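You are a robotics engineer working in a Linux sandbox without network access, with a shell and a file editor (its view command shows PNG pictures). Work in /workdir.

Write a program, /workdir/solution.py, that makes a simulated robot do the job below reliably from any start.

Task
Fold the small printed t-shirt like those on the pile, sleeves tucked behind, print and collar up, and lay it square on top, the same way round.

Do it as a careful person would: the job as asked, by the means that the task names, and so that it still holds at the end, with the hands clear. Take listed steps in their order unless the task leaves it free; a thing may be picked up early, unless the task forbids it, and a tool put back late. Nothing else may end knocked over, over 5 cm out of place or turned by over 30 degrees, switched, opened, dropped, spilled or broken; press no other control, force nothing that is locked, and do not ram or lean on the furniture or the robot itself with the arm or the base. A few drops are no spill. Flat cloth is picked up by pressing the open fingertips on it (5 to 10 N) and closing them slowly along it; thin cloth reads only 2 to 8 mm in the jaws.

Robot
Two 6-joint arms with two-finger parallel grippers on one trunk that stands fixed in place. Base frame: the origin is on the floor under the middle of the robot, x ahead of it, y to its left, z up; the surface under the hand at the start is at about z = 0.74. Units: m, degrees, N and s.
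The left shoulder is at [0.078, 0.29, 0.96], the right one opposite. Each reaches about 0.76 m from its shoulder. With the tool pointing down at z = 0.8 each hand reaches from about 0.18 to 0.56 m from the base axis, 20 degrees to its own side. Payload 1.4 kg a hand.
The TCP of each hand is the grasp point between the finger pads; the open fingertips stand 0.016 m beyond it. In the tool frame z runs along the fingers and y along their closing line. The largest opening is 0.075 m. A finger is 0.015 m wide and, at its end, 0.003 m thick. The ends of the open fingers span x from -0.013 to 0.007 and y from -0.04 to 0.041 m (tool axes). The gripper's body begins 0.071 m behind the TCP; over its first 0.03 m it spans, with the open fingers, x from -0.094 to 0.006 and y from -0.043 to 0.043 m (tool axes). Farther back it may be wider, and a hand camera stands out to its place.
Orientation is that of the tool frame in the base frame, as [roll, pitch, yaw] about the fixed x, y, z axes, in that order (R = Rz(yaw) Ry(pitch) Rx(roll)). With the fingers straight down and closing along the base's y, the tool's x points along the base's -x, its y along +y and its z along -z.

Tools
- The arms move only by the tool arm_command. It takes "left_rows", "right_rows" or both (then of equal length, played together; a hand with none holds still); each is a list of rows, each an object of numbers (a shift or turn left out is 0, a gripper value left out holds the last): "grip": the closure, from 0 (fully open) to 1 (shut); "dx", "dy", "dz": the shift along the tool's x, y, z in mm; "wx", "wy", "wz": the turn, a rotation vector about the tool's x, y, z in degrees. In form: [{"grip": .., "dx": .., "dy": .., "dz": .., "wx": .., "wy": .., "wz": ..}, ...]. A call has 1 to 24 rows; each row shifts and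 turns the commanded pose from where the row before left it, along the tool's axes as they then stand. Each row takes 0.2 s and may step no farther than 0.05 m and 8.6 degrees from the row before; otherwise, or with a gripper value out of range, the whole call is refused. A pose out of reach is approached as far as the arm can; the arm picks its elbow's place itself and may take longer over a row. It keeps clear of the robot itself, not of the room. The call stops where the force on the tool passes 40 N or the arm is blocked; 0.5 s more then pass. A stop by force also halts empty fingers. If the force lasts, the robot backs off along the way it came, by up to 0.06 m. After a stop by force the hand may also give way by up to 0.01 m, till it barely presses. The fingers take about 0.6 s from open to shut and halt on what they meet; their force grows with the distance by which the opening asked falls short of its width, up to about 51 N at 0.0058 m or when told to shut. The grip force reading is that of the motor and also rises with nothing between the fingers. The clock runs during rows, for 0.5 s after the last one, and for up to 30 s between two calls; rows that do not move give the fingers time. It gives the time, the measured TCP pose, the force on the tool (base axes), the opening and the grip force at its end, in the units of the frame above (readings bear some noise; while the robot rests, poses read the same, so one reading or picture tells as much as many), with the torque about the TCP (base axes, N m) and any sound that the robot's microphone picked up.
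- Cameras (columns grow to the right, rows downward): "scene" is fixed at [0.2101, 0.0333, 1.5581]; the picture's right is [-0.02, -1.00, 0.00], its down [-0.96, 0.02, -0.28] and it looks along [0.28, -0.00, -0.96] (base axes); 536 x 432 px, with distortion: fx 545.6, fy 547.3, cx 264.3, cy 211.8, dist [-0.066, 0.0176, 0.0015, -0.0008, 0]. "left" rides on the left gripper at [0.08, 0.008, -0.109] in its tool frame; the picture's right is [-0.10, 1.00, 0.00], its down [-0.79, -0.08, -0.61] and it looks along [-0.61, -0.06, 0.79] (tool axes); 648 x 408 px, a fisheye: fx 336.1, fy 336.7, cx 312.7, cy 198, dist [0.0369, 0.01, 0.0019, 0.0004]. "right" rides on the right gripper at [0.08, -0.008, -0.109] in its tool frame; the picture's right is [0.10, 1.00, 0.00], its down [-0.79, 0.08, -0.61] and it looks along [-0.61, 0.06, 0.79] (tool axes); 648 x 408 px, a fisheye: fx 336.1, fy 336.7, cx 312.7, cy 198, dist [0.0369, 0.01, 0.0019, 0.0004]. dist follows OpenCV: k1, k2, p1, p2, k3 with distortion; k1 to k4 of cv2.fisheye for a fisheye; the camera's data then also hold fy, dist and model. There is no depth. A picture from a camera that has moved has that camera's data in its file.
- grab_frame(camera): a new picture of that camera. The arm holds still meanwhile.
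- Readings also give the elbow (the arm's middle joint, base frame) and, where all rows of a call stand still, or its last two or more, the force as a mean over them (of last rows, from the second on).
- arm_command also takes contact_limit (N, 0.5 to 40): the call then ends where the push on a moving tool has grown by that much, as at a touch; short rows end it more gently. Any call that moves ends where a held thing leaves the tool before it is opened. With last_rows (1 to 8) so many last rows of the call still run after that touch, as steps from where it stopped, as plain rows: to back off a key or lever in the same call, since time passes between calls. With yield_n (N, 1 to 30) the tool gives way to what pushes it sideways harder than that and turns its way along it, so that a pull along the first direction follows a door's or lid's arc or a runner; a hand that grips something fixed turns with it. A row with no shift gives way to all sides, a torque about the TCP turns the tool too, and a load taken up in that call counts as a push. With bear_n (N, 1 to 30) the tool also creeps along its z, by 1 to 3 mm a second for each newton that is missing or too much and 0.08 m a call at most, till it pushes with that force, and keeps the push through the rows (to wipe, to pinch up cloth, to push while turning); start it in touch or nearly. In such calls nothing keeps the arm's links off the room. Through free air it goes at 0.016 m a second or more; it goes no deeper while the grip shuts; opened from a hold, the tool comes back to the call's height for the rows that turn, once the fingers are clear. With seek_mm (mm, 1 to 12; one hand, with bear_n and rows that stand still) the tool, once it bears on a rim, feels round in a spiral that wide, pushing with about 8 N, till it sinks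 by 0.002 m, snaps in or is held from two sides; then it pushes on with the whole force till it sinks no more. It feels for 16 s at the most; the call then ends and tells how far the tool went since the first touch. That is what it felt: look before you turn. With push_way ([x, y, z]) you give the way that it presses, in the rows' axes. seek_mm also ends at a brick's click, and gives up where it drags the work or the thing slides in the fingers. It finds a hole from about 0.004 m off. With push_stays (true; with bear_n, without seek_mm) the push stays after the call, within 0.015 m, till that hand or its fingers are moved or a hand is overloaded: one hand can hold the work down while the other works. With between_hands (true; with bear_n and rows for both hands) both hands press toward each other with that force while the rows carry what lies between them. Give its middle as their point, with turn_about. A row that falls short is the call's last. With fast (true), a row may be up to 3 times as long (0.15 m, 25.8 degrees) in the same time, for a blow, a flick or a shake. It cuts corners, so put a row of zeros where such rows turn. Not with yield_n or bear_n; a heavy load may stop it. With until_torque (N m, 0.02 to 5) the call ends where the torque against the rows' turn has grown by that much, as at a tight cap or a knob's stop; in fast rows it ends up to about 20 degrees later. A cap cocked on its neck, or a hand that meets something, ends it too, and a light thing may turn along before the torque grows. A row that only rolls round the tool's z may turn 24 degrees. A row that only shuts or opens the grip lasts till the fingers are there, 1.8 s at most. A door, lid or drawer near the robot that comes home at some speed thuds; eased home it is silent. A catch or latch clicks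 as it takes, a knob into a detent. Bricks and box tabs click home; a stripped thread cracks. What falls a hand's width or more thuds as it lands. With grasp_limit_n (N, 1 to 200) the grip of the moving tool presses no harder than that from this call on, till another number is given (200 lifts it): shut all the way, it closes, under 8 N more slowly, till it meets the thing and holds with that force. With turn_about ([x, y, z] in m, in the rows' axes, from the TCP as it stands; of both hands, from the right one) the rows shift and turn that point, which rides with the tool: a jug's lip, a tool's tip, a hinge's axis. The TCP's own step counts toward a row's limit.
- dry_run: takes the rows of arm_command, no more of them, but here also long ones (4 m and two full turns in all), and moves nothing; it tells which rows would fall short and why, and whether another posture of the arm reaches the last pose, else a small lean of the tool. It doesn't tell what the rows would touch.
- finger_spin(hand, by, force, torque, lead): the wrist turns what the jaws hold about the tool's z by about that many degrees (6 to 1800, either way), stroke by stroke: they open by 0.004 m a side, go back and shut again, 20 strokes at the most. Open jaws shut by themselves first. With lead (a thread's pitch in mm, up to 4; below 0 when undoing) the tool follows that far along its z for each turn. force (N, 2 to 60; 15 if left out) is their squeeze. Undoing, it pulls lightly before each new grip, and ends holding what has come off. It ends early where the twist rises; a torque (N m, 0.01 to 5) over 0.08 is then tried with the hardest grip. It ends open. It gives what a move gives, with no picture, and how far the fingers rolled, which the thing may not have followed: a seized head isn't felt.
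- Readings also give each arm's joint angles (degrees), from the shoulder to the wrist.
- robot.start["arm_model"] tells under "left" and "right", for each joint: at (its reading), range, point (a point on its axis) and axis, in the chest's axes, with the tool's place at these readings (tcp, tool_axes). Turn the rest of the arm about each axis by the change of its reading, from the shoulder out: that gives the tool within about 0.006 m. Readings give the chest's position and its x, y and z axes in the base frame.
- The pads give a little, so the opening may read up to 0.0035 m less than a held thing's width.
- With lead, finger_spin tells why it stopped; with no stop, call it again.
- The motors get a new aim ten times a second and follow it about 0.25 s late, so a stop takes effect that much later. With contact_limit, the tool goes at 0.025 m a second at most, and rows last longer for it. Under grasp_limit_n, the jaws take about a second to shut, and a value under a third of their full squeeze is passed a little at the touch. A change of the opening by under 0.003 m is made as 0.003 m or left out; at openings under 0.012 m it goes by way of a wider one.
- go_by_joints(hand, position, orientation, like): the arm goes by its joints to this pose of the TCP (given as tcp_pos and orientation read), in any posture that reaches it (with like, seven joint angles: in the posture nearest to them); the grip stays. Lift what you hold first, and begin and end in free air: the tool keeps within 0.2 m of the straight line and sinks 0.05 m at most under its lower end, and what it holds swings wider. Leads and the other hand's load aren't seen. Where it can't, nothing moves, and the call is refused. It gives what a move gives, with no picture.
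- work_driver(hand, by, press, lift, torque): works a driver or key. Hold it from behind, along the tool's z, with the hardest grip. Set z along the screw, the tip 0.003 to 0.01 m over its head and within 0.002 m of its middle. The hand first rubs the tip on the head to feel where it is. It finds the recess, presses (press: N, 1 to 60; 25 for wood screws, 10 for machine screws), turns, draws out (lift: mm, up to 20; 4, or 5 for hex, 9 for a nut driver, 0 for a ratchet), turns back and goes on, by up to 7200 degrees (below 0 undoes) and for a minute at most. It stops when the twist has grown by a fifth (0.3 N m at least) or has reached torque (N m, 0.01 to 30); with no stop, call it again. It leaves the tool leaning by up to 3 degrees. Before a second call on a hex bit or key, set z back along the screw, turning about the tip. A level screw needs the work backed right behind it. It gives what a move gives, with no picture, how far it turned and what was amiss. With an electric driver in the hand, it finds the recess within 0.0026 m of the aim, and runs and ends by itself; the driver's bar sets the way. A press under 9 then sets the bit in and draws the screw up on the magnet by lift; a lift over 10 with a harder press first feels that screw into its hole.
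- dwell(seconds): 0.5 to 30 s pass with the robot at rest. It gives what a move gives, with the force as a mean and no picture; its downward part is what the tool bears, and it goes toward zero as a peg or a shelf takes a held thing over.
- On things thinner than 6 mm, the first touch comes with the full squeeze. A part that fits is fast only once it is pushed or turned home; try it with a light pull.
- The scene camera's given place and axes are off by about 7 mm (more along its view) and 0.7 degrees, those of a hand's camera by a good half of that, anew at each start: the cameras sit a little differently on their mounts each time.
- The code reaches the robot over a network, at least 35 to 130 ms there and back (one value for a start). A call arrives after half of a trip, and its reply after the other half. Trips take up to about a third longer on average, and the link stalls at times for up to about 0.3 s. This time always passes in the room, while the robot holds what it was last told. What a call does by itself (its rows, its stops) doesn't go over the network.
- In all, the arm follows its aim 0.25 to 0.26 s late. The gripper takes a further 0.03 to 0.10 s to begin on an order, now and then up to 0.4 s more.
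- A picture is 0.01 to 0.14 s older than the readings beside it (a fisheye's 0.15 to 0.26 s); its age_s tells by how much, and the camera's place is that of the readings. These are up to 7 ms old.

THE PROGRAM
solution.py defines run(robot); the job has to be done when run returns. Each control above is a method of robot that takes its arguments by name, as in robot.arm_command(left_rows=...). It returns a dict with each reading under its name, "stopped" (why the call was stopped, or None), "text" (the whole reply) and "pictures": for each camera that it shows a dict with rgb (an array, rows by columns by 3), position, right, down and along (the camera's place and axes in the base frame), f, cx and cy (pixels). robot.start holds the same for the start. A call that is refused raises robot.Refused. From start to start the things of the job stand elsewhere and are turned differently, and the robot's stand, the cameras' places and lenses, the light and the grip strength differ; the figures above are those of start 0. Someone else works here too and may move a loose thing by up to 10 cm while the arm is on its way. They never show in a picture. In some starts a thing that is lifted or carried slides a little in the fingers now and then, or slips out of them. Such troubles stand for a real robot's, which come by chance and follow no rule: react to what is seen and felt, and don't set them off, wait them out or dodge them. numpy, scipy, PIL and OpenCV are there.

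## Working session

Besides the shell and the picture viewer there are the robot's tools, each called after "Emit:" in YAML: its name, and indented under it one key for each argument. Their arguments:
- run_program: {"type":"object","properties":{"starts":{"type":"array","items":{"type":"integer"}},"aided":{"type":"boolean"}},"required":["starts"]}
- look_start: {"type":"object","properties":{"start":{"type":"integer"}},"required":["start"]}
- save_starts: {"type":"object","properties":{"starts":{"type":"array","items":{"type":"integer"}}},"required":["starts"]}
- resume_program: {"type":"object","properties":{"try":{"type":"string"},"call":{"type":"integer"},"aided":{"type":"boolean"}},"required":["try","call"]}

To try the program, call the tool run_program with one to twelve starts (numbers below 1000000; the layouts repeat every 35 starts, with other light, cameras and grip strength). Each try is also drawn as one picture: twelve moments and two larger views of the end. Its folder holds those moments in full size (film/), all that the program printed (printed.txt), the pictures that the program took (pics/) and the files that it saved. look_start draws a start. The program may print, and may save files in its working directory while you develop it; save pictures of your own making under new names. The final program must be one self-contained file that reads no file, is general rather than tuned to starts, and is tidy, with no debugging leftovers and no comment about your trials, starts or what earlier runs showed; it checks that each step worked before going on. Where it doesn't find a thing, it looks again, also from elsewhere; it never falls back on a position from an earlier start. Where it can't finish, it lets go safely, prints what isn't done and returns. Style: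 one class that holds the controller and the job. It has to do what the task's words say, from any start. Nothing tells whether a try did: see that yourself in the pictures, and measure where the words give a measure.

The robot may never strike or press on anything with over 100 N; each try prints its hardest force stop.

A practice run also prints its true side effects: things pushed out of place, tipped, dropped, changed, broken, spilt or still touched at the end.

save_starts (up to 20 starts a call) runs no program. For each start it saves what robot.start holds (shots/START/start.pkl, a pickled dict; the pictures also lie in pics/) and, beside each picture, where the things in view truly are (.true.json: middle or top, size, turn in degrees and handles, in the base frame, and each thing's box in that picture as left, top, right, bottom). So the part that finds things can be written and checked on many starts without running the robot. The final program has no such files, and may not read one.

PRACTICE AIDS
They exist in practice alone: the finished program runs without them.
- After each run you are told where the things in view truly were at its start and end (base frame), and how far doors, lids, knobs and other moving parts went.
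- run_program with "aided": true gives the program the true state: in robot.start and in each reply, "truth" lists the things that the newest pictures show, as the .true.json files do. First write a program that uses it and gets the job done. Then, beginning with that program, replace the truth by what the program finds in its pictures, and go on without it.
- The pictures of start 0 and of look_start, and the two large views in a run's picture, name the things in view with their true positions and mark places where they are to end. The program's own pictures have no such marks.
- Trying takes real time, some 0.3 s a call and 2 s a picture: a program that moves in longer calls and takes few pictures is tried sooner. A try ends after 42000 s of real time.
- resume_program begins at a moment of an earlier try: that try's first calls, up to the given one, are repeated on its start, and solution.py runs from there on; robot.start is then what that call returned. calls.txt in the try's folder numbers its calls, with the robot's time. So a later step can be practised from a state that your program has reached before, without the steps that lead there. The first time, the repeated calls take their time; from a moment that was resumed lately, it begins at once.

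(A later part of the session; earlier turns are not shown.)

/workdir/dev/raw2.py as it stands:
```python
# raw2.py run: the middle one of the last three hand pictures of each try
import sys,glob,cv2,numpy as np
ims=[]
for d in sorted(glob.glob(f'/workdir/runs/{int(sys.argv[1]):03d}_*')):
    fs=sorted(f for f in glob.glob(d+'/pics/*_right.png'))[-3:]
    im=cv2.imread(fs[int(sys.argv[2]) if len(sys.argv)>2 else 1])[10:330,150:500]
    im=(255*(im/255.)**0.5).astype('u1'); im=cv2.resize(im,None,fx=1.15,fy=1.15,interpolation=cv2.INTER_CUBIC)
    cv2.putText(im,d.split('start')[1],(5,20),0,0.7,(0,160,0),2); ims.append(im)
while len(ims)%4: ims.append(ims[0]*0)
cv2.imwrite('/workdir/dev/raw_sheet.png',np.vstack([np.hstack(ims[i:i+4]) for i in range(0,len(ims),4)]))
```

```bash
cd /workdir; cp solution.py solution_070.py; rm -rf src_070; cp -r src src_070; cat >> dev/ends.txt <<'EOF'
70 695 0.374 -0.389 -79  0.374 -0.389 -79  0.357 -0.388 0.815  0.47 -0.378 0.804
70 696 0.398 -0.325 -91  0.398 -0.325 -91  0.388 -0.325 0.816  0.501 -0.323 0.805
70 697 0.306 -0.345 -87  0.306 -0.345 -87  0.296 -0.343 0.814  0.409 -0.334 0.804
70 698 0.319 -0.464 -94  0.318 -0.472 -98  0.305 -0.47 0.815  0.416 -0.466 0.805
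70 699 0.311 -0.337 -84  0.311 -0.337 -84  0.3 -0.331 0.815  0.409 -0.319 0.804
70 700 0.435 -0.326 -99  0.438 -0.324 -101  0.433 -0.323 0.815  0.541 -0.342 0.804
70 701 0.318 -0.342 -89  0.318 -0.342 -89  0.306 -0.343 0.816  0.416 -0.339 0.804
70 702 0.346 -0.385 -87  0.346 -0.385 -87  0.331 -0.381 0.814  0.445 -0.38 0.804
70 703 0.376 -0.299 -92  0.376 -0.299 -92  0.366 -0.3 0.816  0.477 -0.312 0.804
70 704 0.362 -0.329 -103  0.362 -0.329 -103  0.356 -0.329 0.816  0.466 -0.358 0.804
70 705 0.379 -0.261 -81  0.379 -0.261 -81  0.371 -0.263 0.816  0.476 -0.232 0.804
70 706 0.334 -0.442 -81  0.335 -0.441 -83  0.318 -0.444 0.815  0.432 -0.432 0.81
EOF
ls runs | tail -13; timeout 500 python3 dev/fin2.py 70 2>&1 | tail -30; timeout 60 python3 dev/raw2.py 70 1; cat dev/fin2.py | head -60
```

```text
068_start694
070_start695
070_start696
070_start697
070_start698
070_start699
070_start700
070_start701
070_start702
070_start703
070_start704
070_start705
070_start706
695 [True, True, True] u -121..106 v -101..97 size 228 x 199 widths [180. 181. 190. 194. 190.] true middle [-16.   4.] neck [96. -8.] pile moved 0
696 [True, True, True] u -113..107 v -93..99 size 221 x 193 widths [169. 174. 184. 189. 187.] true middle [-10.  -0.] neck [103.   4.] pile moved 0
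697 [True, True, True] u -116..108 v -93..97 size 225 x 191 widths [179. 180. 186. 188. 186.] true middle [-10.   3.] neck [103.   6.] pile moved 0
698 [True, True, True] u -116..107 v -101..103 size 224 x 205 widths [166. 176. 195. 200. 192.] true middle [-13.   0.] neck [96. 20.] pile moved 8
699 [True, True, True] u -129..104 v -87..103 size 234 x 191 widths [177. 180. 181. 179. 173.] true middle [-10.   7.] neck [99.  8.] pile moved 0
700 [True, True, True] u -112..106 v -99..89 size 219 x 189 widths [166. 174. 188. 185. 181.] true middle [-5.  0.] neck [105.   2.] pile moved 3
701 [True, True, True] u -119..105 v -92..91 size 225 x 184 widths [176. 174. 174. 176. 174.] true middle [-12.  -1.] neck [98.  1.] pile moved 0
702 [True, True, True] u -120..102 v -87..112 size 223 x 200 widths [171. 173. 184. 197. 192.] true middle [-15.   5.] neck [99. -0.] pile moved 0
703 [True, True, True] u -111..105 v -90..95 size 217 x 186 widths [169. 167. 174. 185. 183.] true middle [-10.  -1.] neck [101.  -9.] pile moved 0
704 [True, True, True] u -109..109 v -91..97 size 219 x 189 widths [168. 165. 169. 173. 185.] true middle [-6. -1.] neck [108.  -5.] pile moved 0
705 [True, True, True] u -112..105 v -86..91 size 218 x 178 widths [169. 168. 175. 175. 172.] true middle [-8. -1.] neck [100.  13.] pile moved 0
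706 [True, True, True] u -121..105 v -90..91 size 227 x 182 widths [163. 168. 176. 181. 178.] true middle [-17.  -1.] neck [97. -3.] pile moved 1
# fin.py run: measures the packets of a final-build run from its last three hand pictures
exec(open('/workdir/dev/vw.py').read())
def load(f):
    p=json.load(open(f)); p.update({k:np.array(p[k],float) for k in('position','right','down','along')})
    p['rgb']=cv2.imread(f[:-4]+'png')[...,::-1].copy(); p['smooth']=cv2.GaussianBlur(p['rgb'].astype('f4'),(0,0),0.9); p['name']='scene'; return p
ims=[]
for row in np.loadtxt('/workdir/dev/ends.txt'):
    if str(int(row[0])) not in sys.argv[1].split(','): continue
    n=int(row[1]); d=f'/workdir/runs/{int(row[0]):03d}_start{n}'; F0,F=row[2:5]+[0,0,90],row[5:8]+[0,0,90]
    fs=sorted(f for f in glob.glob(d+'/pics/*_right.json') if '/000_' not in f); P=[load(f) for f in fs]
    us,vs=np.arange(0.165,-0.165,-0.001),np.arange(0.155,-0.155,-0.001); T=[]; ok=[]
    for p in P[-3:]:
        ref=min([q for q in P[7:13] if nearest_print(top_view(q,0.802),F0)],key=lambda q:np.linalg.norm(q['position']-p['position'])+0.2*np.linalg.norm(q['right']-p['right']))
        s=ShirtFolder(Stub(n)); s.doubt[SCENE,SCENE]=np.diag([0.008]*3+[0.06]*3)**2
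        m=nearest_print(top_view(ref,0.802),F0)
        a,b=np.r_[m[0][:2],0.802]-ref['position'],np.r_[F0[:2],0.802]-ref['position']
        s.errors[3:6]=np.cross(a/np.linalg.norm(a),b/np.linalg.norm(b))
        s.expect(F0,0.7915,[0.001,0.001,0.4,0.001]); ok.append(s.align(ref,FOLDED_HALF,thick=True))
        T.append((s.corrected(p)))
    V=[tv(p,F,0.815,us,vs) for p in T]
    Q=[v*GREY/np.nanpercentile(v[np.isfinite(v[...,0])],90,axis=0) for v in V]
    light=np.fmax.reduce(Q).max(-1); core=np.zeros(light.shape,bool); core[100:230,100:210]=1
    lev=np.percentile(light[core&np.isfinite(light)],15); m=ndimage.binary_fill_holes(ndimage.binary_opening(light<0.8*lev+0.19*GREY,iterations=2)|core|(np.nan_to_num(Q[2].max(-1)-Q[2].min(-1))>60)); m&=ndimage.binary_dilation(ndimage.binary_opening(m,np.ones((61,61))),np.ones((31,31)))
    lab,_=ndimage.label(m); m=lab==lab[165,155]; i,j=np.nonzero(m); u,v=1000*us[i],1000*vs[j]
    wid=[np.ptp(v[np.abs(u-k)<3]) for k in(-85,-40,0,40,70)]
    print(n,ok,'u %d..%d v %d..%d'%(u.min(),u.max(),v.min(),v.max()),'size %d x %d'%(np.ptp(u),np.ptp(v)),'widths',np.round(wid),'true middle',(1000*local(F,row[8:11])).round(),'neck',(1000*local(F,row[11:14])).round(),'pile moved %d'%(1000*np.linalg.norm(F[:2]-F0[:2])))
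    t=V[2].copy()
    for o in V[1],V[0]: t=np.where(np.isnan(t),o,t)
    o=show(t,str(n)); cv2.rectangle(o,(155-94,165-114),(155+94,165+114),(0,200,0),1); o[m&~ndimage.binary_erosion(m)]=(255,120,0)
    x,y=(1000*local(F,row[11:14])).astype(int); cv2.circle(o,(int(155-y),int(165-x)),3,(0,0,255),-1); ims.append(o)
grid(ims,4)
```

Emit:
save_starts:
  starts: [695,696,697,698,699]

```text
shots/695: start.pkl, pics/000_scene.true.json, pics/000_right.true.json, pics/000_left.true.json
shots/696: start.pkl, pics/000_scene.true.json, pics/000_right.true.json, pics/000_left.true.json
shots/697: start.pkl, pics/000_scene.true.json, pics/000_right.true.json, pics/000_left.true.json
shots/698: start.pkl, pics/000_scene.true.json, pics/000_right.true.json, pics/000_left.true.json
shots/699: start.pkl, pics/000_scene.true.json, pics/000_right.true.json, pics/000_left.true.json
```

View /workdir/dev/sheet.png

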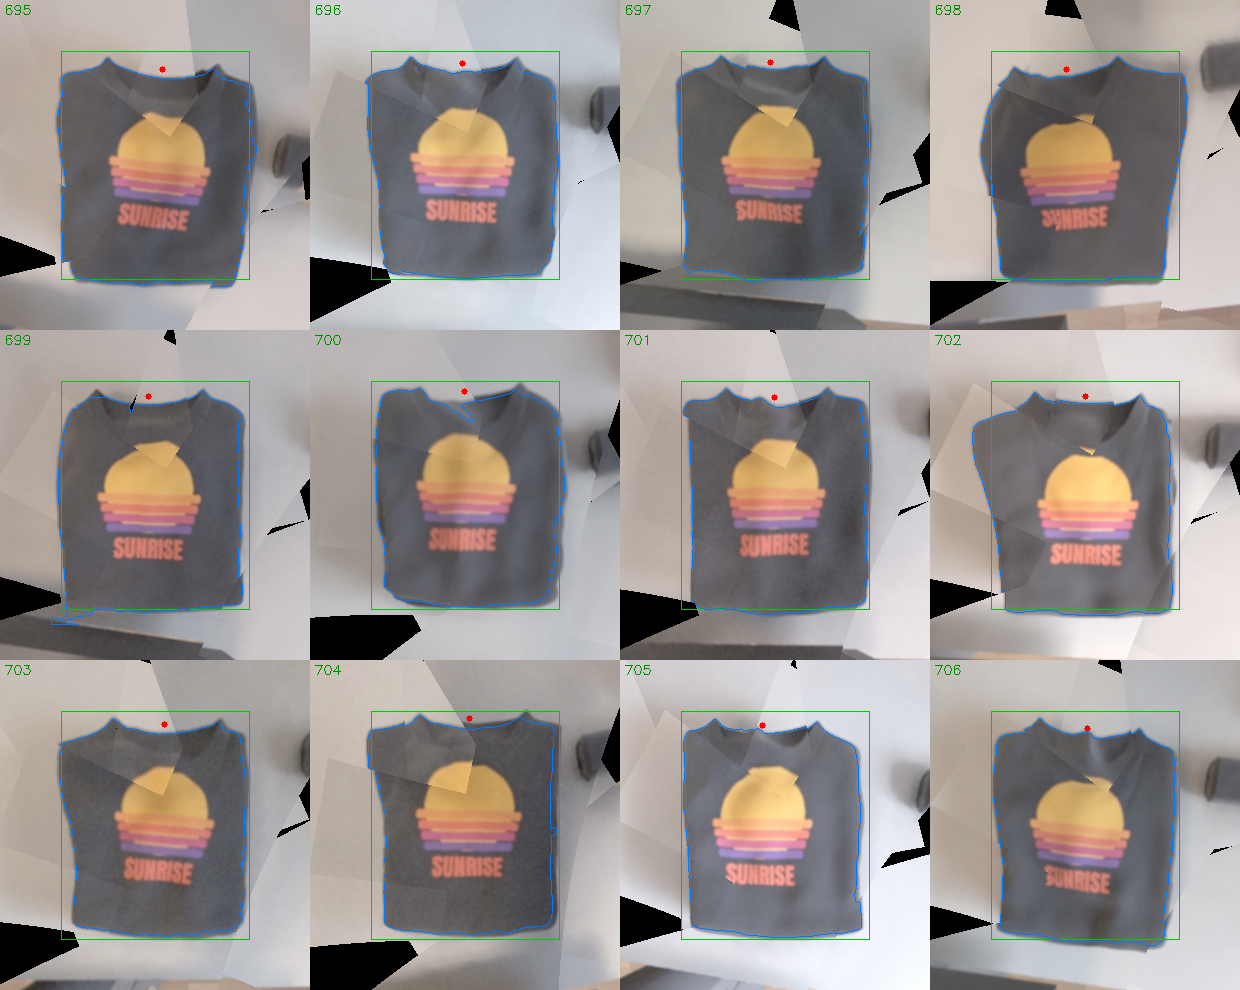

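View /workdir/dev/raw_sheet.png

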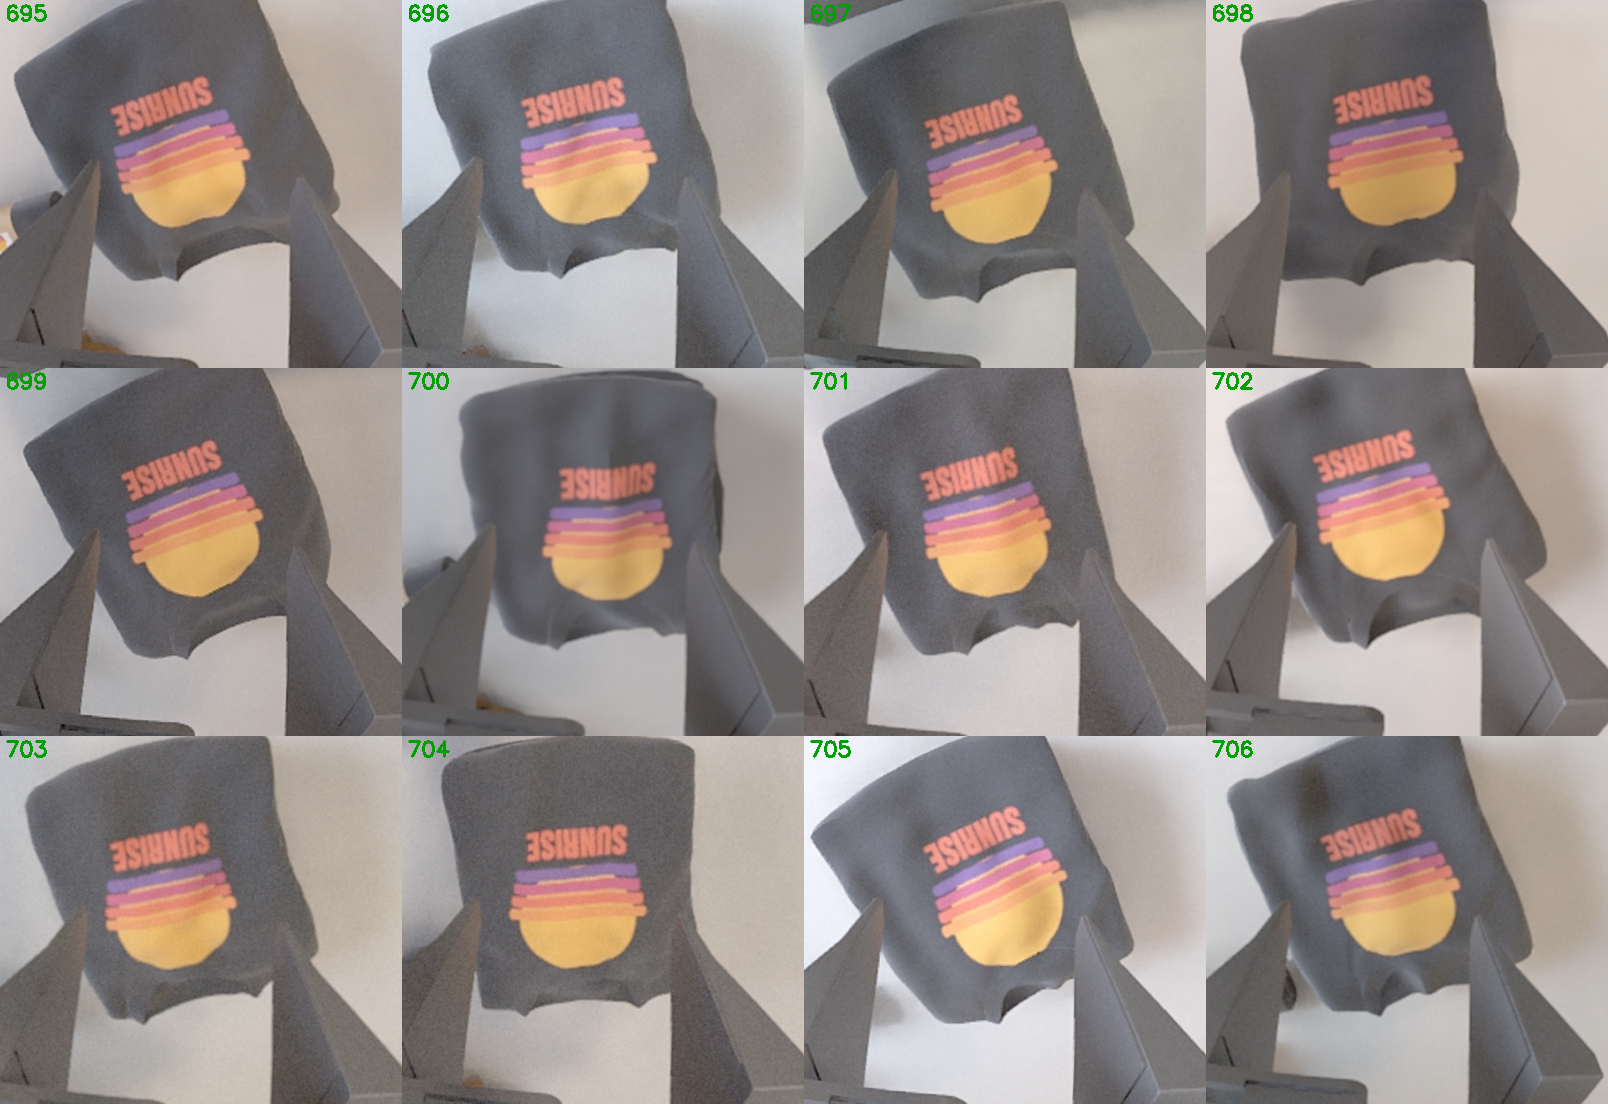

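Emit:
save_starts:
  starts: [700,701,702,703,704,705,706]

```text
shots/700: start.pkl, pics/000_scene.true.json, pics/000_right.true.json, pics/000_left.true.json
shots/701: start.pkl, pics/000_scene.true.json, pics/000_right.true.json, pics/000_left.true.json
shots/702: start.pkl, pics/000_scene.true.json, pics/000_right.true.json, pics/000_left.true.json
shots/703: start.pkl, pics/000_scene.true.json, pics/000_right.true.json, pics/000_left.true.json
shots/704: start.pkl, pics/000_scene.true.json, pics/000_right.true.json, pics/000_left.true.json
shots/705: start.pkl, pics/000_scene.true.json, pics/000_right.true.json, pics/000_left.true.json
shots/706: start.pkl, pics/000_scene.true.json, pics/000_right.true.json, pics/000_left.true.json
```

```bash
cd /workdir; cp dev/sheet.png dev/top70.png; time timeout 560 python3 dev/rp4.py 70 2>&1 | tail -120
```

```text
===== 695 [ 0.366 -0.39  11.985]
    look collar -13 L 94 R 93 hollow 7.9 bump -0.2 beyond 0
    press 8 [-0.08  -0.045] [0 0]
695 side 1 False [-6, -6, -6, -6, -6, -5, -5, -4, -3, -2, -2, -1, 0, 2, 3, 3, 3, 2, 0, 0, 0]
695 side -1 False [0, 1, 1, 1, 0, 2, 1, 0, 4, 6, 10, 11, 8, 7, 7, 7, 6, 5, 3, -4, -25]
    look collar -9 L 95 R 93 hollow 9.3 bump 0.2 beyond 0
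===== 696 [ 0.394 -0.322 -0.139]
    look collar -0 L 96 R 86 hollow 8.1 bump 2.0 beyond 0
    press 8 [-0.08  -0.045] [0 0]
696 side 1 False [-10, -8, -8, -8, -8, -8, -8, -8, -8, -8, -8, -8, -8, -4, 0, -2, 0, 1, 3, 3, 1]
696 side -1 False [1, 1, 1, -10, -2, 1, 3, 3, 3, 3, 5, 5, 3, -4, -4, -4, -4, -4, -4, -6, -24]
    look collar 2 L 94 R 86 hollow 10.1 bump 1.0 beyond 0
===== 697 [ 0.299 -0.342  4.547]
    look collar 4 L 96 R 82 hollow 14.1 bump 5.1 beyond 0
    press 1 [ 0.065 -0.049] [ 0.005 -0.035]
    look collar -11 L 91 R 97 hollow 11.4 bump 0.8 beyond 0
    press 1 [0.065 0.042] [0.005 0.017]
    look collar -1 L 96 R 92 hollow 8.8 bump 0.0 beyond 0
    press 8 [-0.08  -0.045] [0 0]
697 side 1 False [-94, -94, -94, -94, -9, -8, -7, -6, -4, -3, 0, 2, 3, 4, 7, 7, 8, 10, 11, 10, 9]
697 side -1 False [-94, -94, 0, 2, 1, 2, 3, 4, 4, 3, 6, 7, 6, 6, 7, 8, 4, 1, 0, -2, -20]
    look collar 1 L 94 R 90 hollow 11.7 bump 0.8 beyond 0
===== 698 [ 0.318 -0.474 -3.111]
    look collar 26 L 95 R 96 hollow 3.8 bump 1.9 beyond 0
    press 1 [ 0.065 -0.027] [ 0.005 -0.022]
    look collar 17 L 91 R 102 hollow 9.7 bump 0.1 beyond 0
    press 8 [-0.08  -0.045] [0 0]
698 side 1 False [-15, -13, -14, -13, -13, -12, -10, -9, -7, -2, 2, 4, 7, 7, 10, 10, 9, 5, 0, -7, -18]
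698 side -1 False [-94, 4, 7, 7, 6, 7, 7, 8, 8, 10, 11, 12, 14, 12, 11, 12, 12, 13, 15, 12, 10]
    look collar 20 L 93 R 100 hollow 7.9 bump 1.1 beyond 0
    look collar 18 L 93 R 102 hollow 7.5 bump 1.1 beyond 0
    look collar 16 L 93 R 104 hollow 9.7 bump 0.0 beyond 0
===== 699 [ 0.308 -0.331  6.739]
    look collar 2 L 91 R 81 hollow 15.9 bump -1.2 beyond 0
    press 8 [-0.08  -0.045] [0 0]
699 side 1 False [-94, -94, -94, -11, -8, -7, -6, -3, -2, 0, 3, 5, 7, 9, 12, 12, 10, 5, 2, -2, -14]
699 side -1 False [-94, 2, 3, 3, 2, 3, 2, 3, 5, 4, 5, 6, 7, 7, 7, 7, 5, 0, -5, -4, -11]
    look collar 5 L 91 R 82 hollow 14.0 bump 0.0 beyond 0
===== 700 [ 0.435 -0.325 -8.225]
    look collar 1 L 91 R 87 hollow 14.5 bump 0.7 beyond 0
    press 8 [-0.08  -0.045] [0 0]
700 side 1 False [-11, -10, -9, -9, -8, -8, -7, -5, -2, -1, -1, -2, -1, -1, -2, -5, -4, -3, -3, -5, -5]
700 side -1 False [-10, 0, -1, 0, -1, -1, -3, 0, 0, -1, 2, 4, 0, 0, 0, 0, -1, -2, -4, -5, -12]
    look collar 1 L 89 R 90 hollow 14.2 bump 1.0 beyond 0
    look collar 1 L 89 R 91 hollow 13.1 bump 0.0 beyond 0
    look collar 5 L 94 R 86 hollow 11.7 bump 1.0 beyond 0
===== 701 [ 0.317 -0.344  1.085]
    look collar -8 L 81 R 87 hollow 15.5 bump 12.0 beyond 0
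    press 1 [0.065 0.045] [0.005 0.035]
    look collar 0 L 90 R 87 hollow 13.1 bump 1.0 beyond 0
    press 8 [-0.08  -0.045] [0 0]
701 side 1 False [-94, -11, -7, -7, -7, -7, -6, -6, -6, -6, -6, -5, -5, -5, -5, -5, -5, -4, -4, -4, -6]
701 side -1 False [-94, 2, 2, 2, -5, -5, 3, 3, -4, 3, 5, 6, 6, 2, 0, 0, 1, 1, 1, 0, -2]
    look collar 0 L 88 R 89 hollow 15.1 bump 5.0 beyond 0
===== 702 [ 0.343 -0.379  3.453]
    look collar -5 L 106 R 83 hollow 10.6 bump 0.1 beyond 0
    press 8 [-0.08  -0.045] [0 0]
702 side 1 True [-9, -8, -8, -7, -7, -6, -7, -5, -2, 0, 4, 7, 12, 18, 19, 23, 24, 24, 21, 7, -94]
    look collar -2 L 110 R 81 hollow 10.5 bump 0.0 beyond 5
    look collar 1 L 110 R 79 hollow 10.3 bump 0.1 beyond 5
    press 1 [ 0.065 -0.052] [ 0.005 -0.02 ]
    look collar -8 L 106 R 85 hollow 7.2 bump 0.0 beyond 0
    press 8 [-0.08  -0.045] [0 0]
702 side 1 True [-9, -8, -8, -7, -7, -6, -7, -6, -2, 0, 4, 7, 10, 14, 17, 19, 22, 22, 21, 11, -94]
    look collar -3 L 108 R 83 hollow 9.6 bump 1.0 beyond 0
===== 703 [ 0.369 -0.301 -1.539]
    look collar 0 L 99 R 77 hollow -1.2 bump 14.0 beyond 0
    press 1 [ 0.065 -0.053] [ 0.005 -0.035]
    look collar -13 L 91 R 90 hollow 11.6 bump 0.0 beyond 0
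    press 8 [-0.08  -0.045] [0 0]
703 side 1 False [-7, -7, -7, -6, -6, -6, -6, -5, -5, -5, -5, -6, -6, -6, -3, -1, -1, 2, 5, 5, -10]
703 side -1 False [3, 2, 2, 2, 1, 3, 3, 3, 4, 4, 6, 6, 5, 7, 7, 6, 4, 0, -1, -2, -4]
    look collar -12 L 93 R 88 hollow 13.2 bump 0.0 beyond 0
===== 704 [  0.36   -0.33  -11.889]
    look collar -3 L 86 R 89 hollow 5.2 bump 9.6 beyond 0
    press 1 [0.065 0.05 ] [0.005 0.033]
    look collar -1 L 93 R 85 hollow 10.4 bump 0.2 beyond 0
    press 8 [-0.08  -0.045] [0 0]
704 side 1 False [-5, -5, -5, -5, -5, -4, -4, -3, -4, -4, -4, -3, -4, -4, -1, 0, 1, 2, 2, 3, 2]
704 side -1 False [1, 1, 1, 1, 2, 1, 2, 2, 2, 4, 4, 5, 5, 7, 7, 6, 6, 0, -2, -2, -3]
    look collar -2 L 93 R 89 hollow 10.8 bump 0.8 beyond 0
===== 705 [ 0.378 -0.26   9.139]
    look collar 6 L 87 R 82 hollow 15.4 bump -0.2 beyond 0
    press 8 [-0.08  -0.045] [0 0]
705 side 1 False [-7, -7, -5, -2, -4, -3, -1, -1, -2, -2, -2, -2, -3, -5, -5, -5, -4, -4, -3, -3, -4]
705 side -1 False [4, 2, 3, 3, 3, 3, 4, 4, 4, 5, 5, 6, 6, 6, 7, 7, 3, -9, -9, -9, -20]
    look collar 6 L 88 R 82 hollow 10.7 bump 5.3 beyond 0
===== 706 [ 0.333 -0.441 10.798]
    look collar -6 L 87 R 89 hollow 10.2 bump -0.4 beyond 0
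    press 8 [-0.08  -0.045] [0 0]
706 side 1 False [-94, -94, -15, -12, -12, -12, -11, -10, -9, -9, -9, -9, -7, -6, -5, -4, -4, -2, -1, -3, -5]
706 side -1 False [-14, -10, -10, -8, -7, -7, -6, -3, -2, -1, -1, 0, 2, 1, 1, 0, 0, 0, -1, -12, -94]
    look collar 1 L 87 R 86 hollow 5.6 bump 4.1 beyond 0
    look collar -3 L 87 R 88 hollow 6.0 bump 4.5 beyond 0
    look collar 6 L 96 R 81 hollow 4.0 bump 3.6 beyond 0
The shirt lies folded on the pile.
The shirt lies folded on the pile.
The shirt lies folded on the pile.
The shirt lies folded on the pile.
The shirt lies folded on the pile.
The shirt lies folded on the pile.
The shirt lies folded on the pile.
The shirt lies folded on the pile.
The shirt lies folded on the pile.
Trouble in 'make neat': the shirt sticks out over the pile's edge
Trouble in 'make neat': the shirt sticks out over the pile's edge
Not done: make neat
The shirt lies folded on the pile.
The shirt lies folded on the pile.
real	0m45.791s
user	1m20.575s
sys	0m3.152s
```

View /workdir/dev/sheet.png

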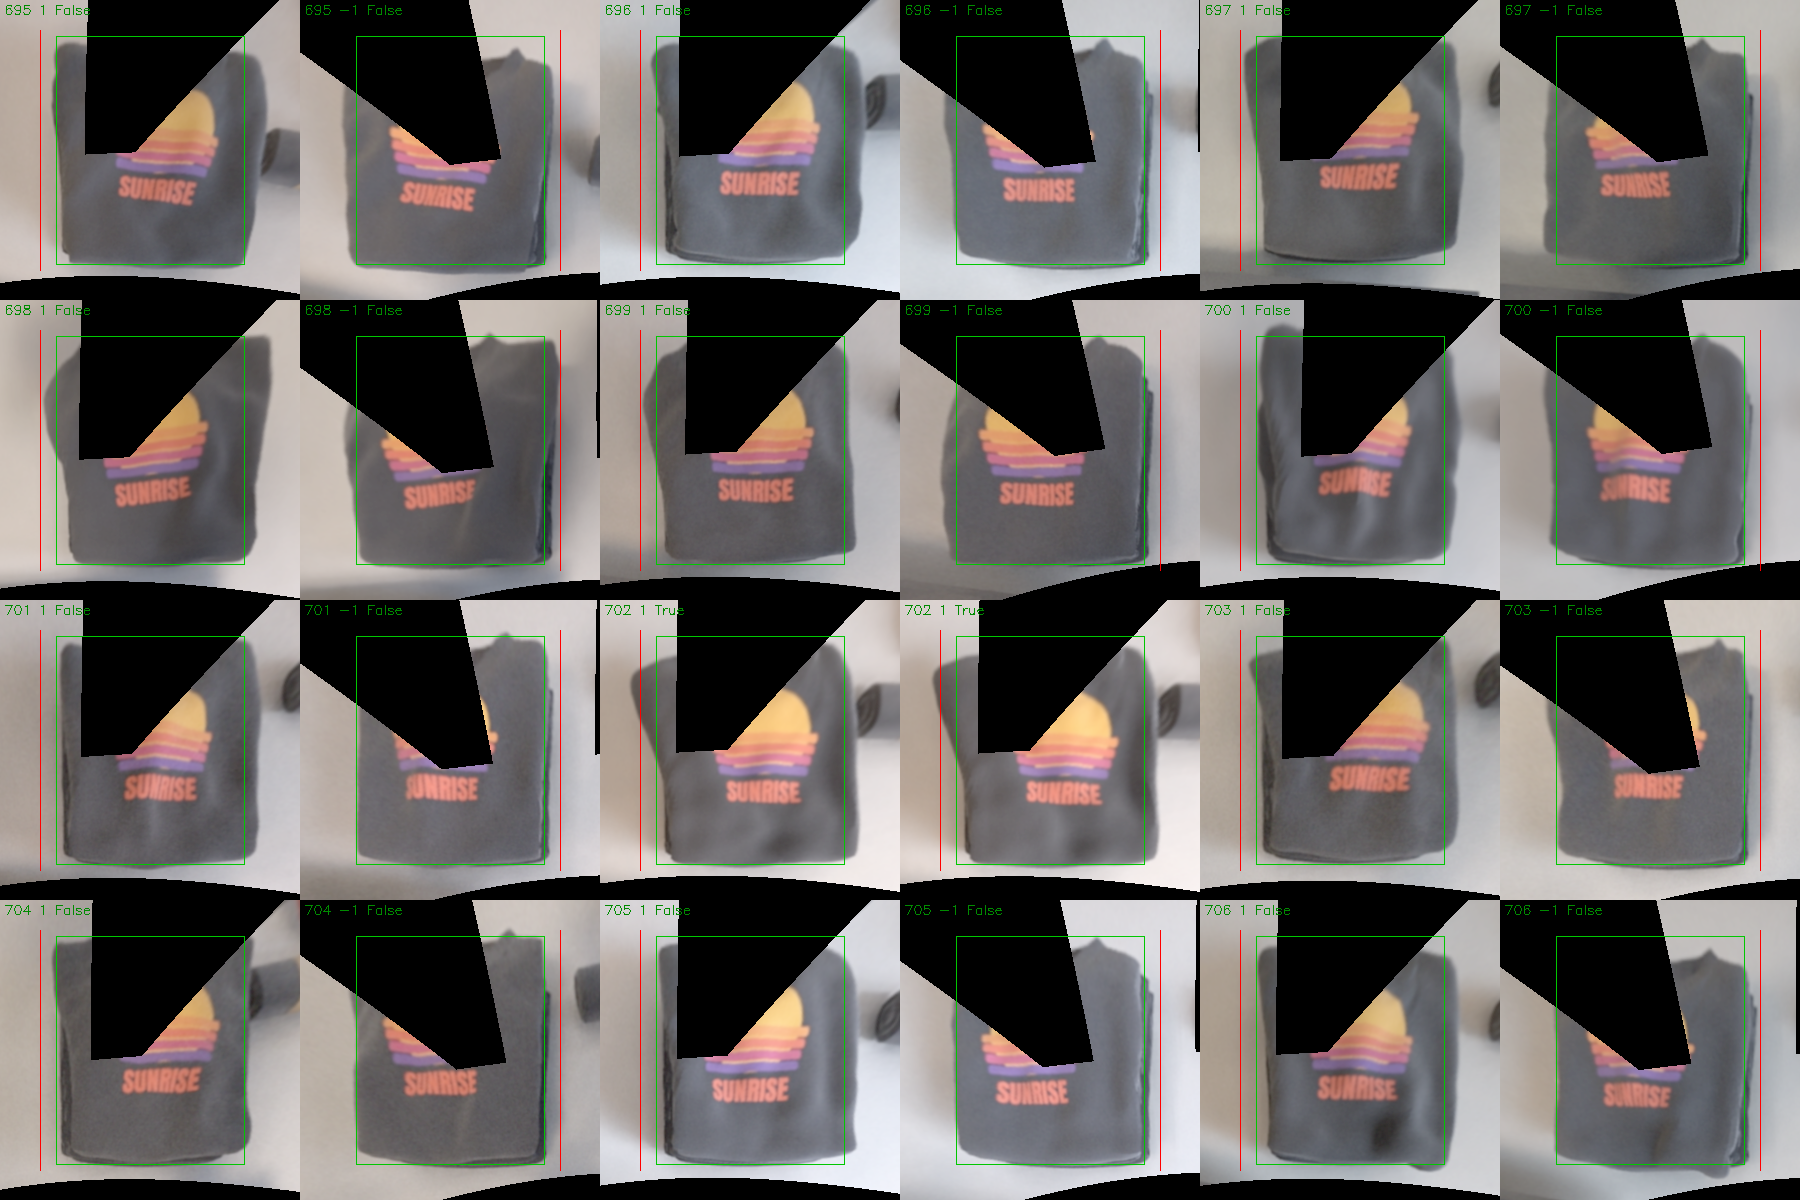

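View /workdir/runs/070_start702/film.png

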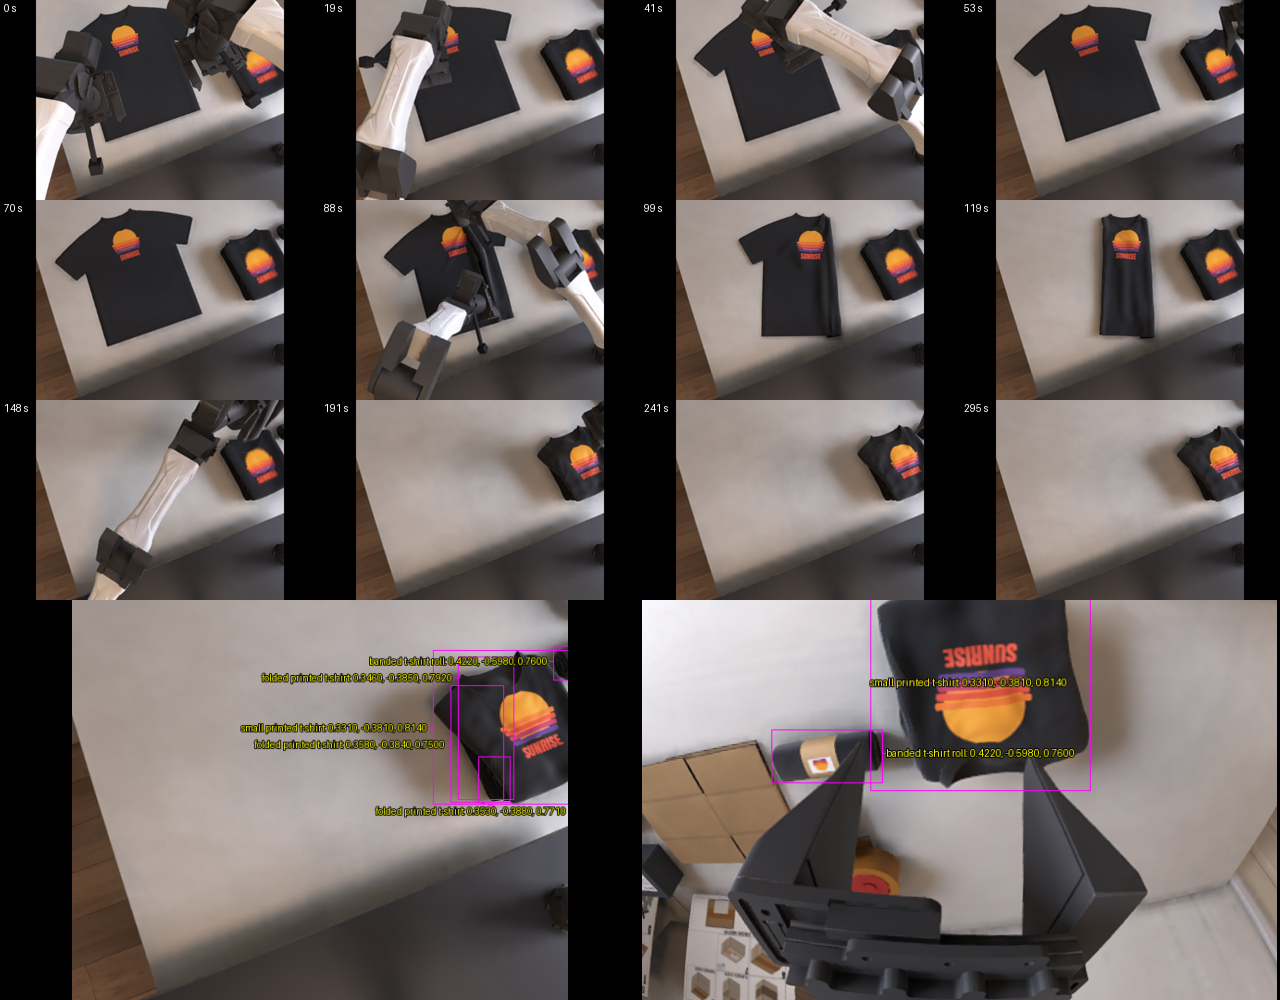

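View /workdir/runs/070_start698/film.png

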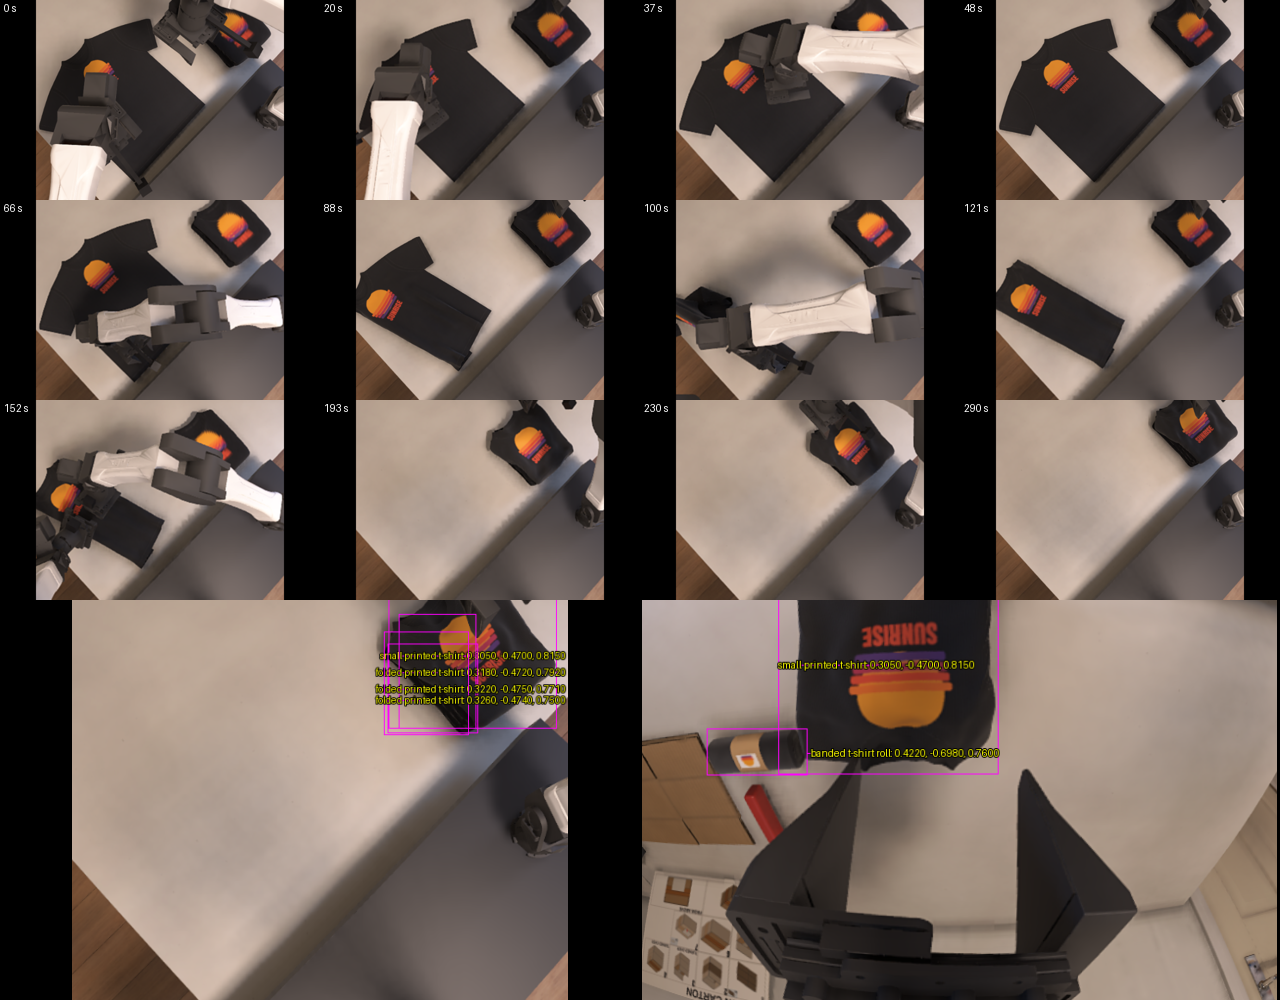

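```bash
cd /workdir; cat dev/replay.py; echo ------; cat dev/devsub.py; echo ------; cat dev/novars.py; ls -t dev | head -40; echo; cut -c1-150 runs/070_start702/calls.txt | tail -75
```

```text
# replay.py run:start ...: the state after the lay-on of final-build tries, from their pictures
exec(open('/workdir/dev/vw.py').read())
class Done(Exception): pass
class Rob:
    class Refused(Exception): pass
    def __init__(s,n,d):
        s.start=pickle.load(open(f'/workdir/shots/{n}/start.pkl','rb')); s.files=[f for f in sorted(glob.glob(d+'/pics/*.json')) if '/000_' not in f]; s.k=0; s.mount={}
        for h in SIDE:
            R=Rotation.from_euler('xyz',s.start[h+'_orientation'],degrees=True).as_matrix(); p=s.start['pictures'][h]
            s.mount[h]=(R.T@(np.array(p['position'])-s.start[h+'_tcp_pos']),R.T@np.array([p['right'],p['down'],p['along']]).T)
    def grab_frame(s,camera):
        f=s.files[s.k]; s.k+=1; assert f.endswith(camera+'.json'),(f,camera)
        p=json.load(open(f)); p['rgb']=cv2.imread(f[:-4]+'png')[...,::-1].copy(); c=s.c
        if camera in SIDE:
            R=np.array([p['right'],p['down'],p['along']]).T@s.mount[camera][1].T; tip=np.array(p['position'])-R@s.mount[camera][0]+R@TIP; q=c.posture[camera].copy()
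            for _ in range(8):
                t,A,J=c.chain(camera,q); q+=np.linalg.solve(J,np.r_[tip-t,unspin(spin(unspin(R))@A.T)])
            c.reading[camera+'_joint angles']=np.insert(np.degrees(q),2,0)
        return dict(pictures={camera:p})
class Re(ShirtFolder):
    def send(s,rows,**k):
        s.reading=dict(s.reading,text='')
        for h in SIDE: s.reading[h+'_joint angles']=np.insert(np.degrees(s.posture[h]),2,0); s.reading[h+'_opening']=0.006
    def straighten(s): raise Done
if __name__=='__main__':
  S={}
  for a in sys.argv[1:]:
    run,n=a.split(':')
    for n,d in tries(run,n):
        r=Rob(n,d); c=r.c=Re(r)
        try: c.run()
        except Done: pass
        calls=[l.split() for l in open(d+'/calls.txt')]; g=[int(l[0]) for l in calls if l[-1]=='grab_frame']
        S[n]=dict(pile=c.pile.tolist(),top=float(c.top),home=None if c.home is None else c.home.tolist(),errors=np.round(c.errors,6).tolist())
        print(os.path.basename(d),'resume at',g[r.k]-2,'next picture',os.path.basename(r.files[r.k]),c.pile,c.top,c.home,np.degrees(c.errors[31:37]),calls[g[r.k]-5:g[r.k]+1])
  m=Stub(0).start
  open('/workdir/dev/states.py','w').write('STATES='+repr(S)+'\nMODEL='+repr(json.loads(json.dumps(m['arm_model'],default=lambda a:a.tolist())))+'\n')
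------


import os,sys,time,json,traceback
NO=int(os.getcwd().split('start')[-1].split('_')[0])
def note(*a):
    with open('log.txt','a') as f: print(*[np.round(x,4).tolist() if isinstance(x,(np.ndarray,float)) else x for x in a],file=f)
def caller():
    f=sys._getframe(2); o=[]
    while f and f.f_code.co_name!='run':
        if f.f_code.co_name not in('move','set_jaws','send','look','wrapped','carry'): o.append(f.f_code.co_name)
        f=f.f_back
    return o[0] if o else 'run'
class Dev(ShirtFolder):
    t0=time.time()
    def send(s,rows,**k):
        try: super().send(rows,**k)
        finally: s.record(rows,k,caller())
    def record(s,rows,k,tag):
        R=s.reading
        if 'grasp_limit_n' in k: tag='close'
        o=f"{tag:10s} t={R['time']} r={time.time()-s.t0:.0f} n{len(rows)}"
        for h in SIDE:
            p=s.true_chain(h,s.joints(h))[0]
            o+=" | %.3f %.3f %.3f e(%d %d %d) Fz%.0f o%.1f"%(*p,*np.round((p-s.goal[h][0])*1000),R[h+'_force'][2],1000*R[h+'_opening'])
        extra=[l for l in R['text'].split('\n') if l and not l.startswith(('left_','right_','time','chest','left joints','right joints','stops so'))]
        if extra: o+='\n      ! '+' | '.join(extra).replace('out of reach, approached as far as the arm can','OOR')[:260]
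        note(o)
        with open('rec.jsonl','a') as f: print(json.dumps(dict(tag=tag,t=R['time'],**{h:dict(q=R[h+'_joint angles'],F=R[h+'_force'],g=s.goal[h][0].tolist()) for h in SIDE})),file=f)
    widths=np.zeros(1)
    def along_edges(s,*a):
        r=super().along_edges(*a); s.widths=r[2]; return r
    def look_at_top(s):
        m,p=super().look_at_top(); note('>> inspect',np.r_[local(s.pile,m),m[2]-s.pile[2],beyond_edges(s.pile,p).max(initial=0),local(s.pile,place(m,*COLLAR))[1]]); return m,p
    def topz(s,tag):
        T=[t for t in s.robot.grab_frame(camera='right').get('truth',[]) if t['name'].startswith('small')]
        with open('views.jsonl','a') as f: print(json.dumps(dict(tag='topz',name='right',truth=T)),file=f)
        if T: note('TOP',tag,round(1000*(T[0]['top_z']-0.802)),round(1000*(T[0]['centre'][2]-0.802)))
    def put_back(s):
        note('SAY put_back',traceback.format_exc()[-200:].replace('\n',' ')); super().put_back()
    npic=0
    def look(s,camera):
        g=s.robot.grab_frame; out={}
        class Tap:
            def grab_frame(_,camera): out.update(g(camera=camera)); return out
        rob,s.robot=s.robot,Tap()
        try: p=super().look(camera)
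        finally: s.robot=rob
        c=s.corrected(p); s.npic+=1; tag=caller()
        if tag=='look_at': tag=[f.name for f in traceback.extract_stack() if f.name not in('look','look_at')][-1]
        with open('views.jsonl','a') as f: print(json.dumps(dict(tag=tag,name=camera,sum=int(p['rgb'].sum()),raw={k:np.asarray(v).tolist() for k,v in p.items() if k not in('rgb','smooth')},errors=s.errors.tolist(),truth=[t for t in out.get('truth',[]) if t['name'].startswith(('small','folded'))],**{k:np.asarray(c[k]).tolist() for k in('position','right','down','along','f','fy','cx','cy','dist','model')})),file=f)
        return p
    def align(s,*a,**k):
        r=super().align(*a,**k); note('   align',r,s.errors[THING]); return r
def logged(name):
    f=getattr(Dev,name)
    def wrapped(s,*a,**k):
        r=f(s,*a,**k); note(">>",name,*(r if isinstance(r,tuple) else [s.pile,s.top] if 'pile' in name else [r,np.round(s.widths[::3]*1000)] if 'strip' in name else [r])); return r
    setattr(Dev,name,wrapped)
for n in [n for n in vars(ShirtFolder) if n.startswith(('find_','calibrate','measure_')) and n!='find_things']: logged(n)
def run(robot):
    globals().update(VARS.get(NO,{})); note(VARS.get(NO,{}))
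    try: globals().get('JOB',Dev.run)(Dev(robot))
    except Exception: note(traceback.format_exc()); print(traceback.format_exc()[-300:])
------
VARS={}
sheet.png
top70.png
raw_sheet.png
ends.txt
t43.py
t42.py
t41.py
rp6.py
rp5.py
rp4.py
r7.py
t40.py
t39.py
s1.png
t38.py
states.py
t37.py
t36.py
t35.py
t34.py
r6.py
t33.py
t32.py
t31.py
r5.py
t30.py
t29.py
r4.py
raw2.py
p12.py
devsub.py
v10.py
t28.py
p11.py
bk2.py
bk.py
lk.py
rp3.py
seq2.py
rp2.py

88 142.1 s arm_command
89 145.0 s arm_command
90 147.8 s arm_command
91 150.2 s arm_command
92 152.3 s arm_command
93 157.9 s arm_command
94 163.1 s arm_command
95 165.9 s arm_command
96 165.9 s grab_frame
97 168.8 s arm_command
98 168.8 s grab_frame
99 172.2 s arm_command
100 172.3 s grab_frame
101 175.3 s arm_command
102 176.8 s arm_command
103 179.5 s arm_command
104 182.3 s arm_command
105 185.3 s arm_command
106 188.1 s arm_command
107 190.8 s arm_command
108 193.6 s arm_command
109 196.4 s arm_command
110 199.2 s arm_command
111 200.1 s arm_command
112 201.7 s arm_command
113 201.7 s grab_frame
114 205.0 s arm_command
115 205.1 s grab_frame
116 207.9 s arm_command
117 207.9 s grab_frame
118 211.4 s arm_command
119 211.4 s grab_frame
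120 214.4 s arm_command
121 215.3 s arm_command
122 217.2 s arm_command
123 219.4 s arm_command
124 222.2 s arm_command
125 222.2 s grab_frame
126 225.0 s arm_command
127 225.1 s grab_frame
128 228.5 s arm_command
129 228.6 s grab_frame
130 231.6 s arm_command
131 233.2 s arm_command
132 236.8 s arm_command
133 238.0 s arm_command
134 241.2 s arm_command
135 241.2 s grab_frame
136 244.1 s arm_command
137 244.2 s grab_frame
138 247.6 s arm_command
139 247.6 s grab_frame
140 250.7 s arm_command
141 252.1 s arm_command
142 254.9 s arm_command
143 257.6 s arm_command
144 260.6 s arm_command
145 263.4 s arm_command
146 266.3 s arm_command
147 269.1 s arm_command
148 271.9 s arm_command
149 274.6 s arm_command
150 275.6 s arm_command
151 277.2 s arm_command
152 277.2 s grab_frame
153 280.5 s arm_command
154 280.5 s grab_frame
155 283.4 s arm_command
156 283.4 s grab_frame
157 286.8 s arm_command
158 286.9 s grab_frame
159 289.9 s arm_command
160 290.7 s arm_command
161 292.6 s arm_command
162 294.8 s arm_command
```

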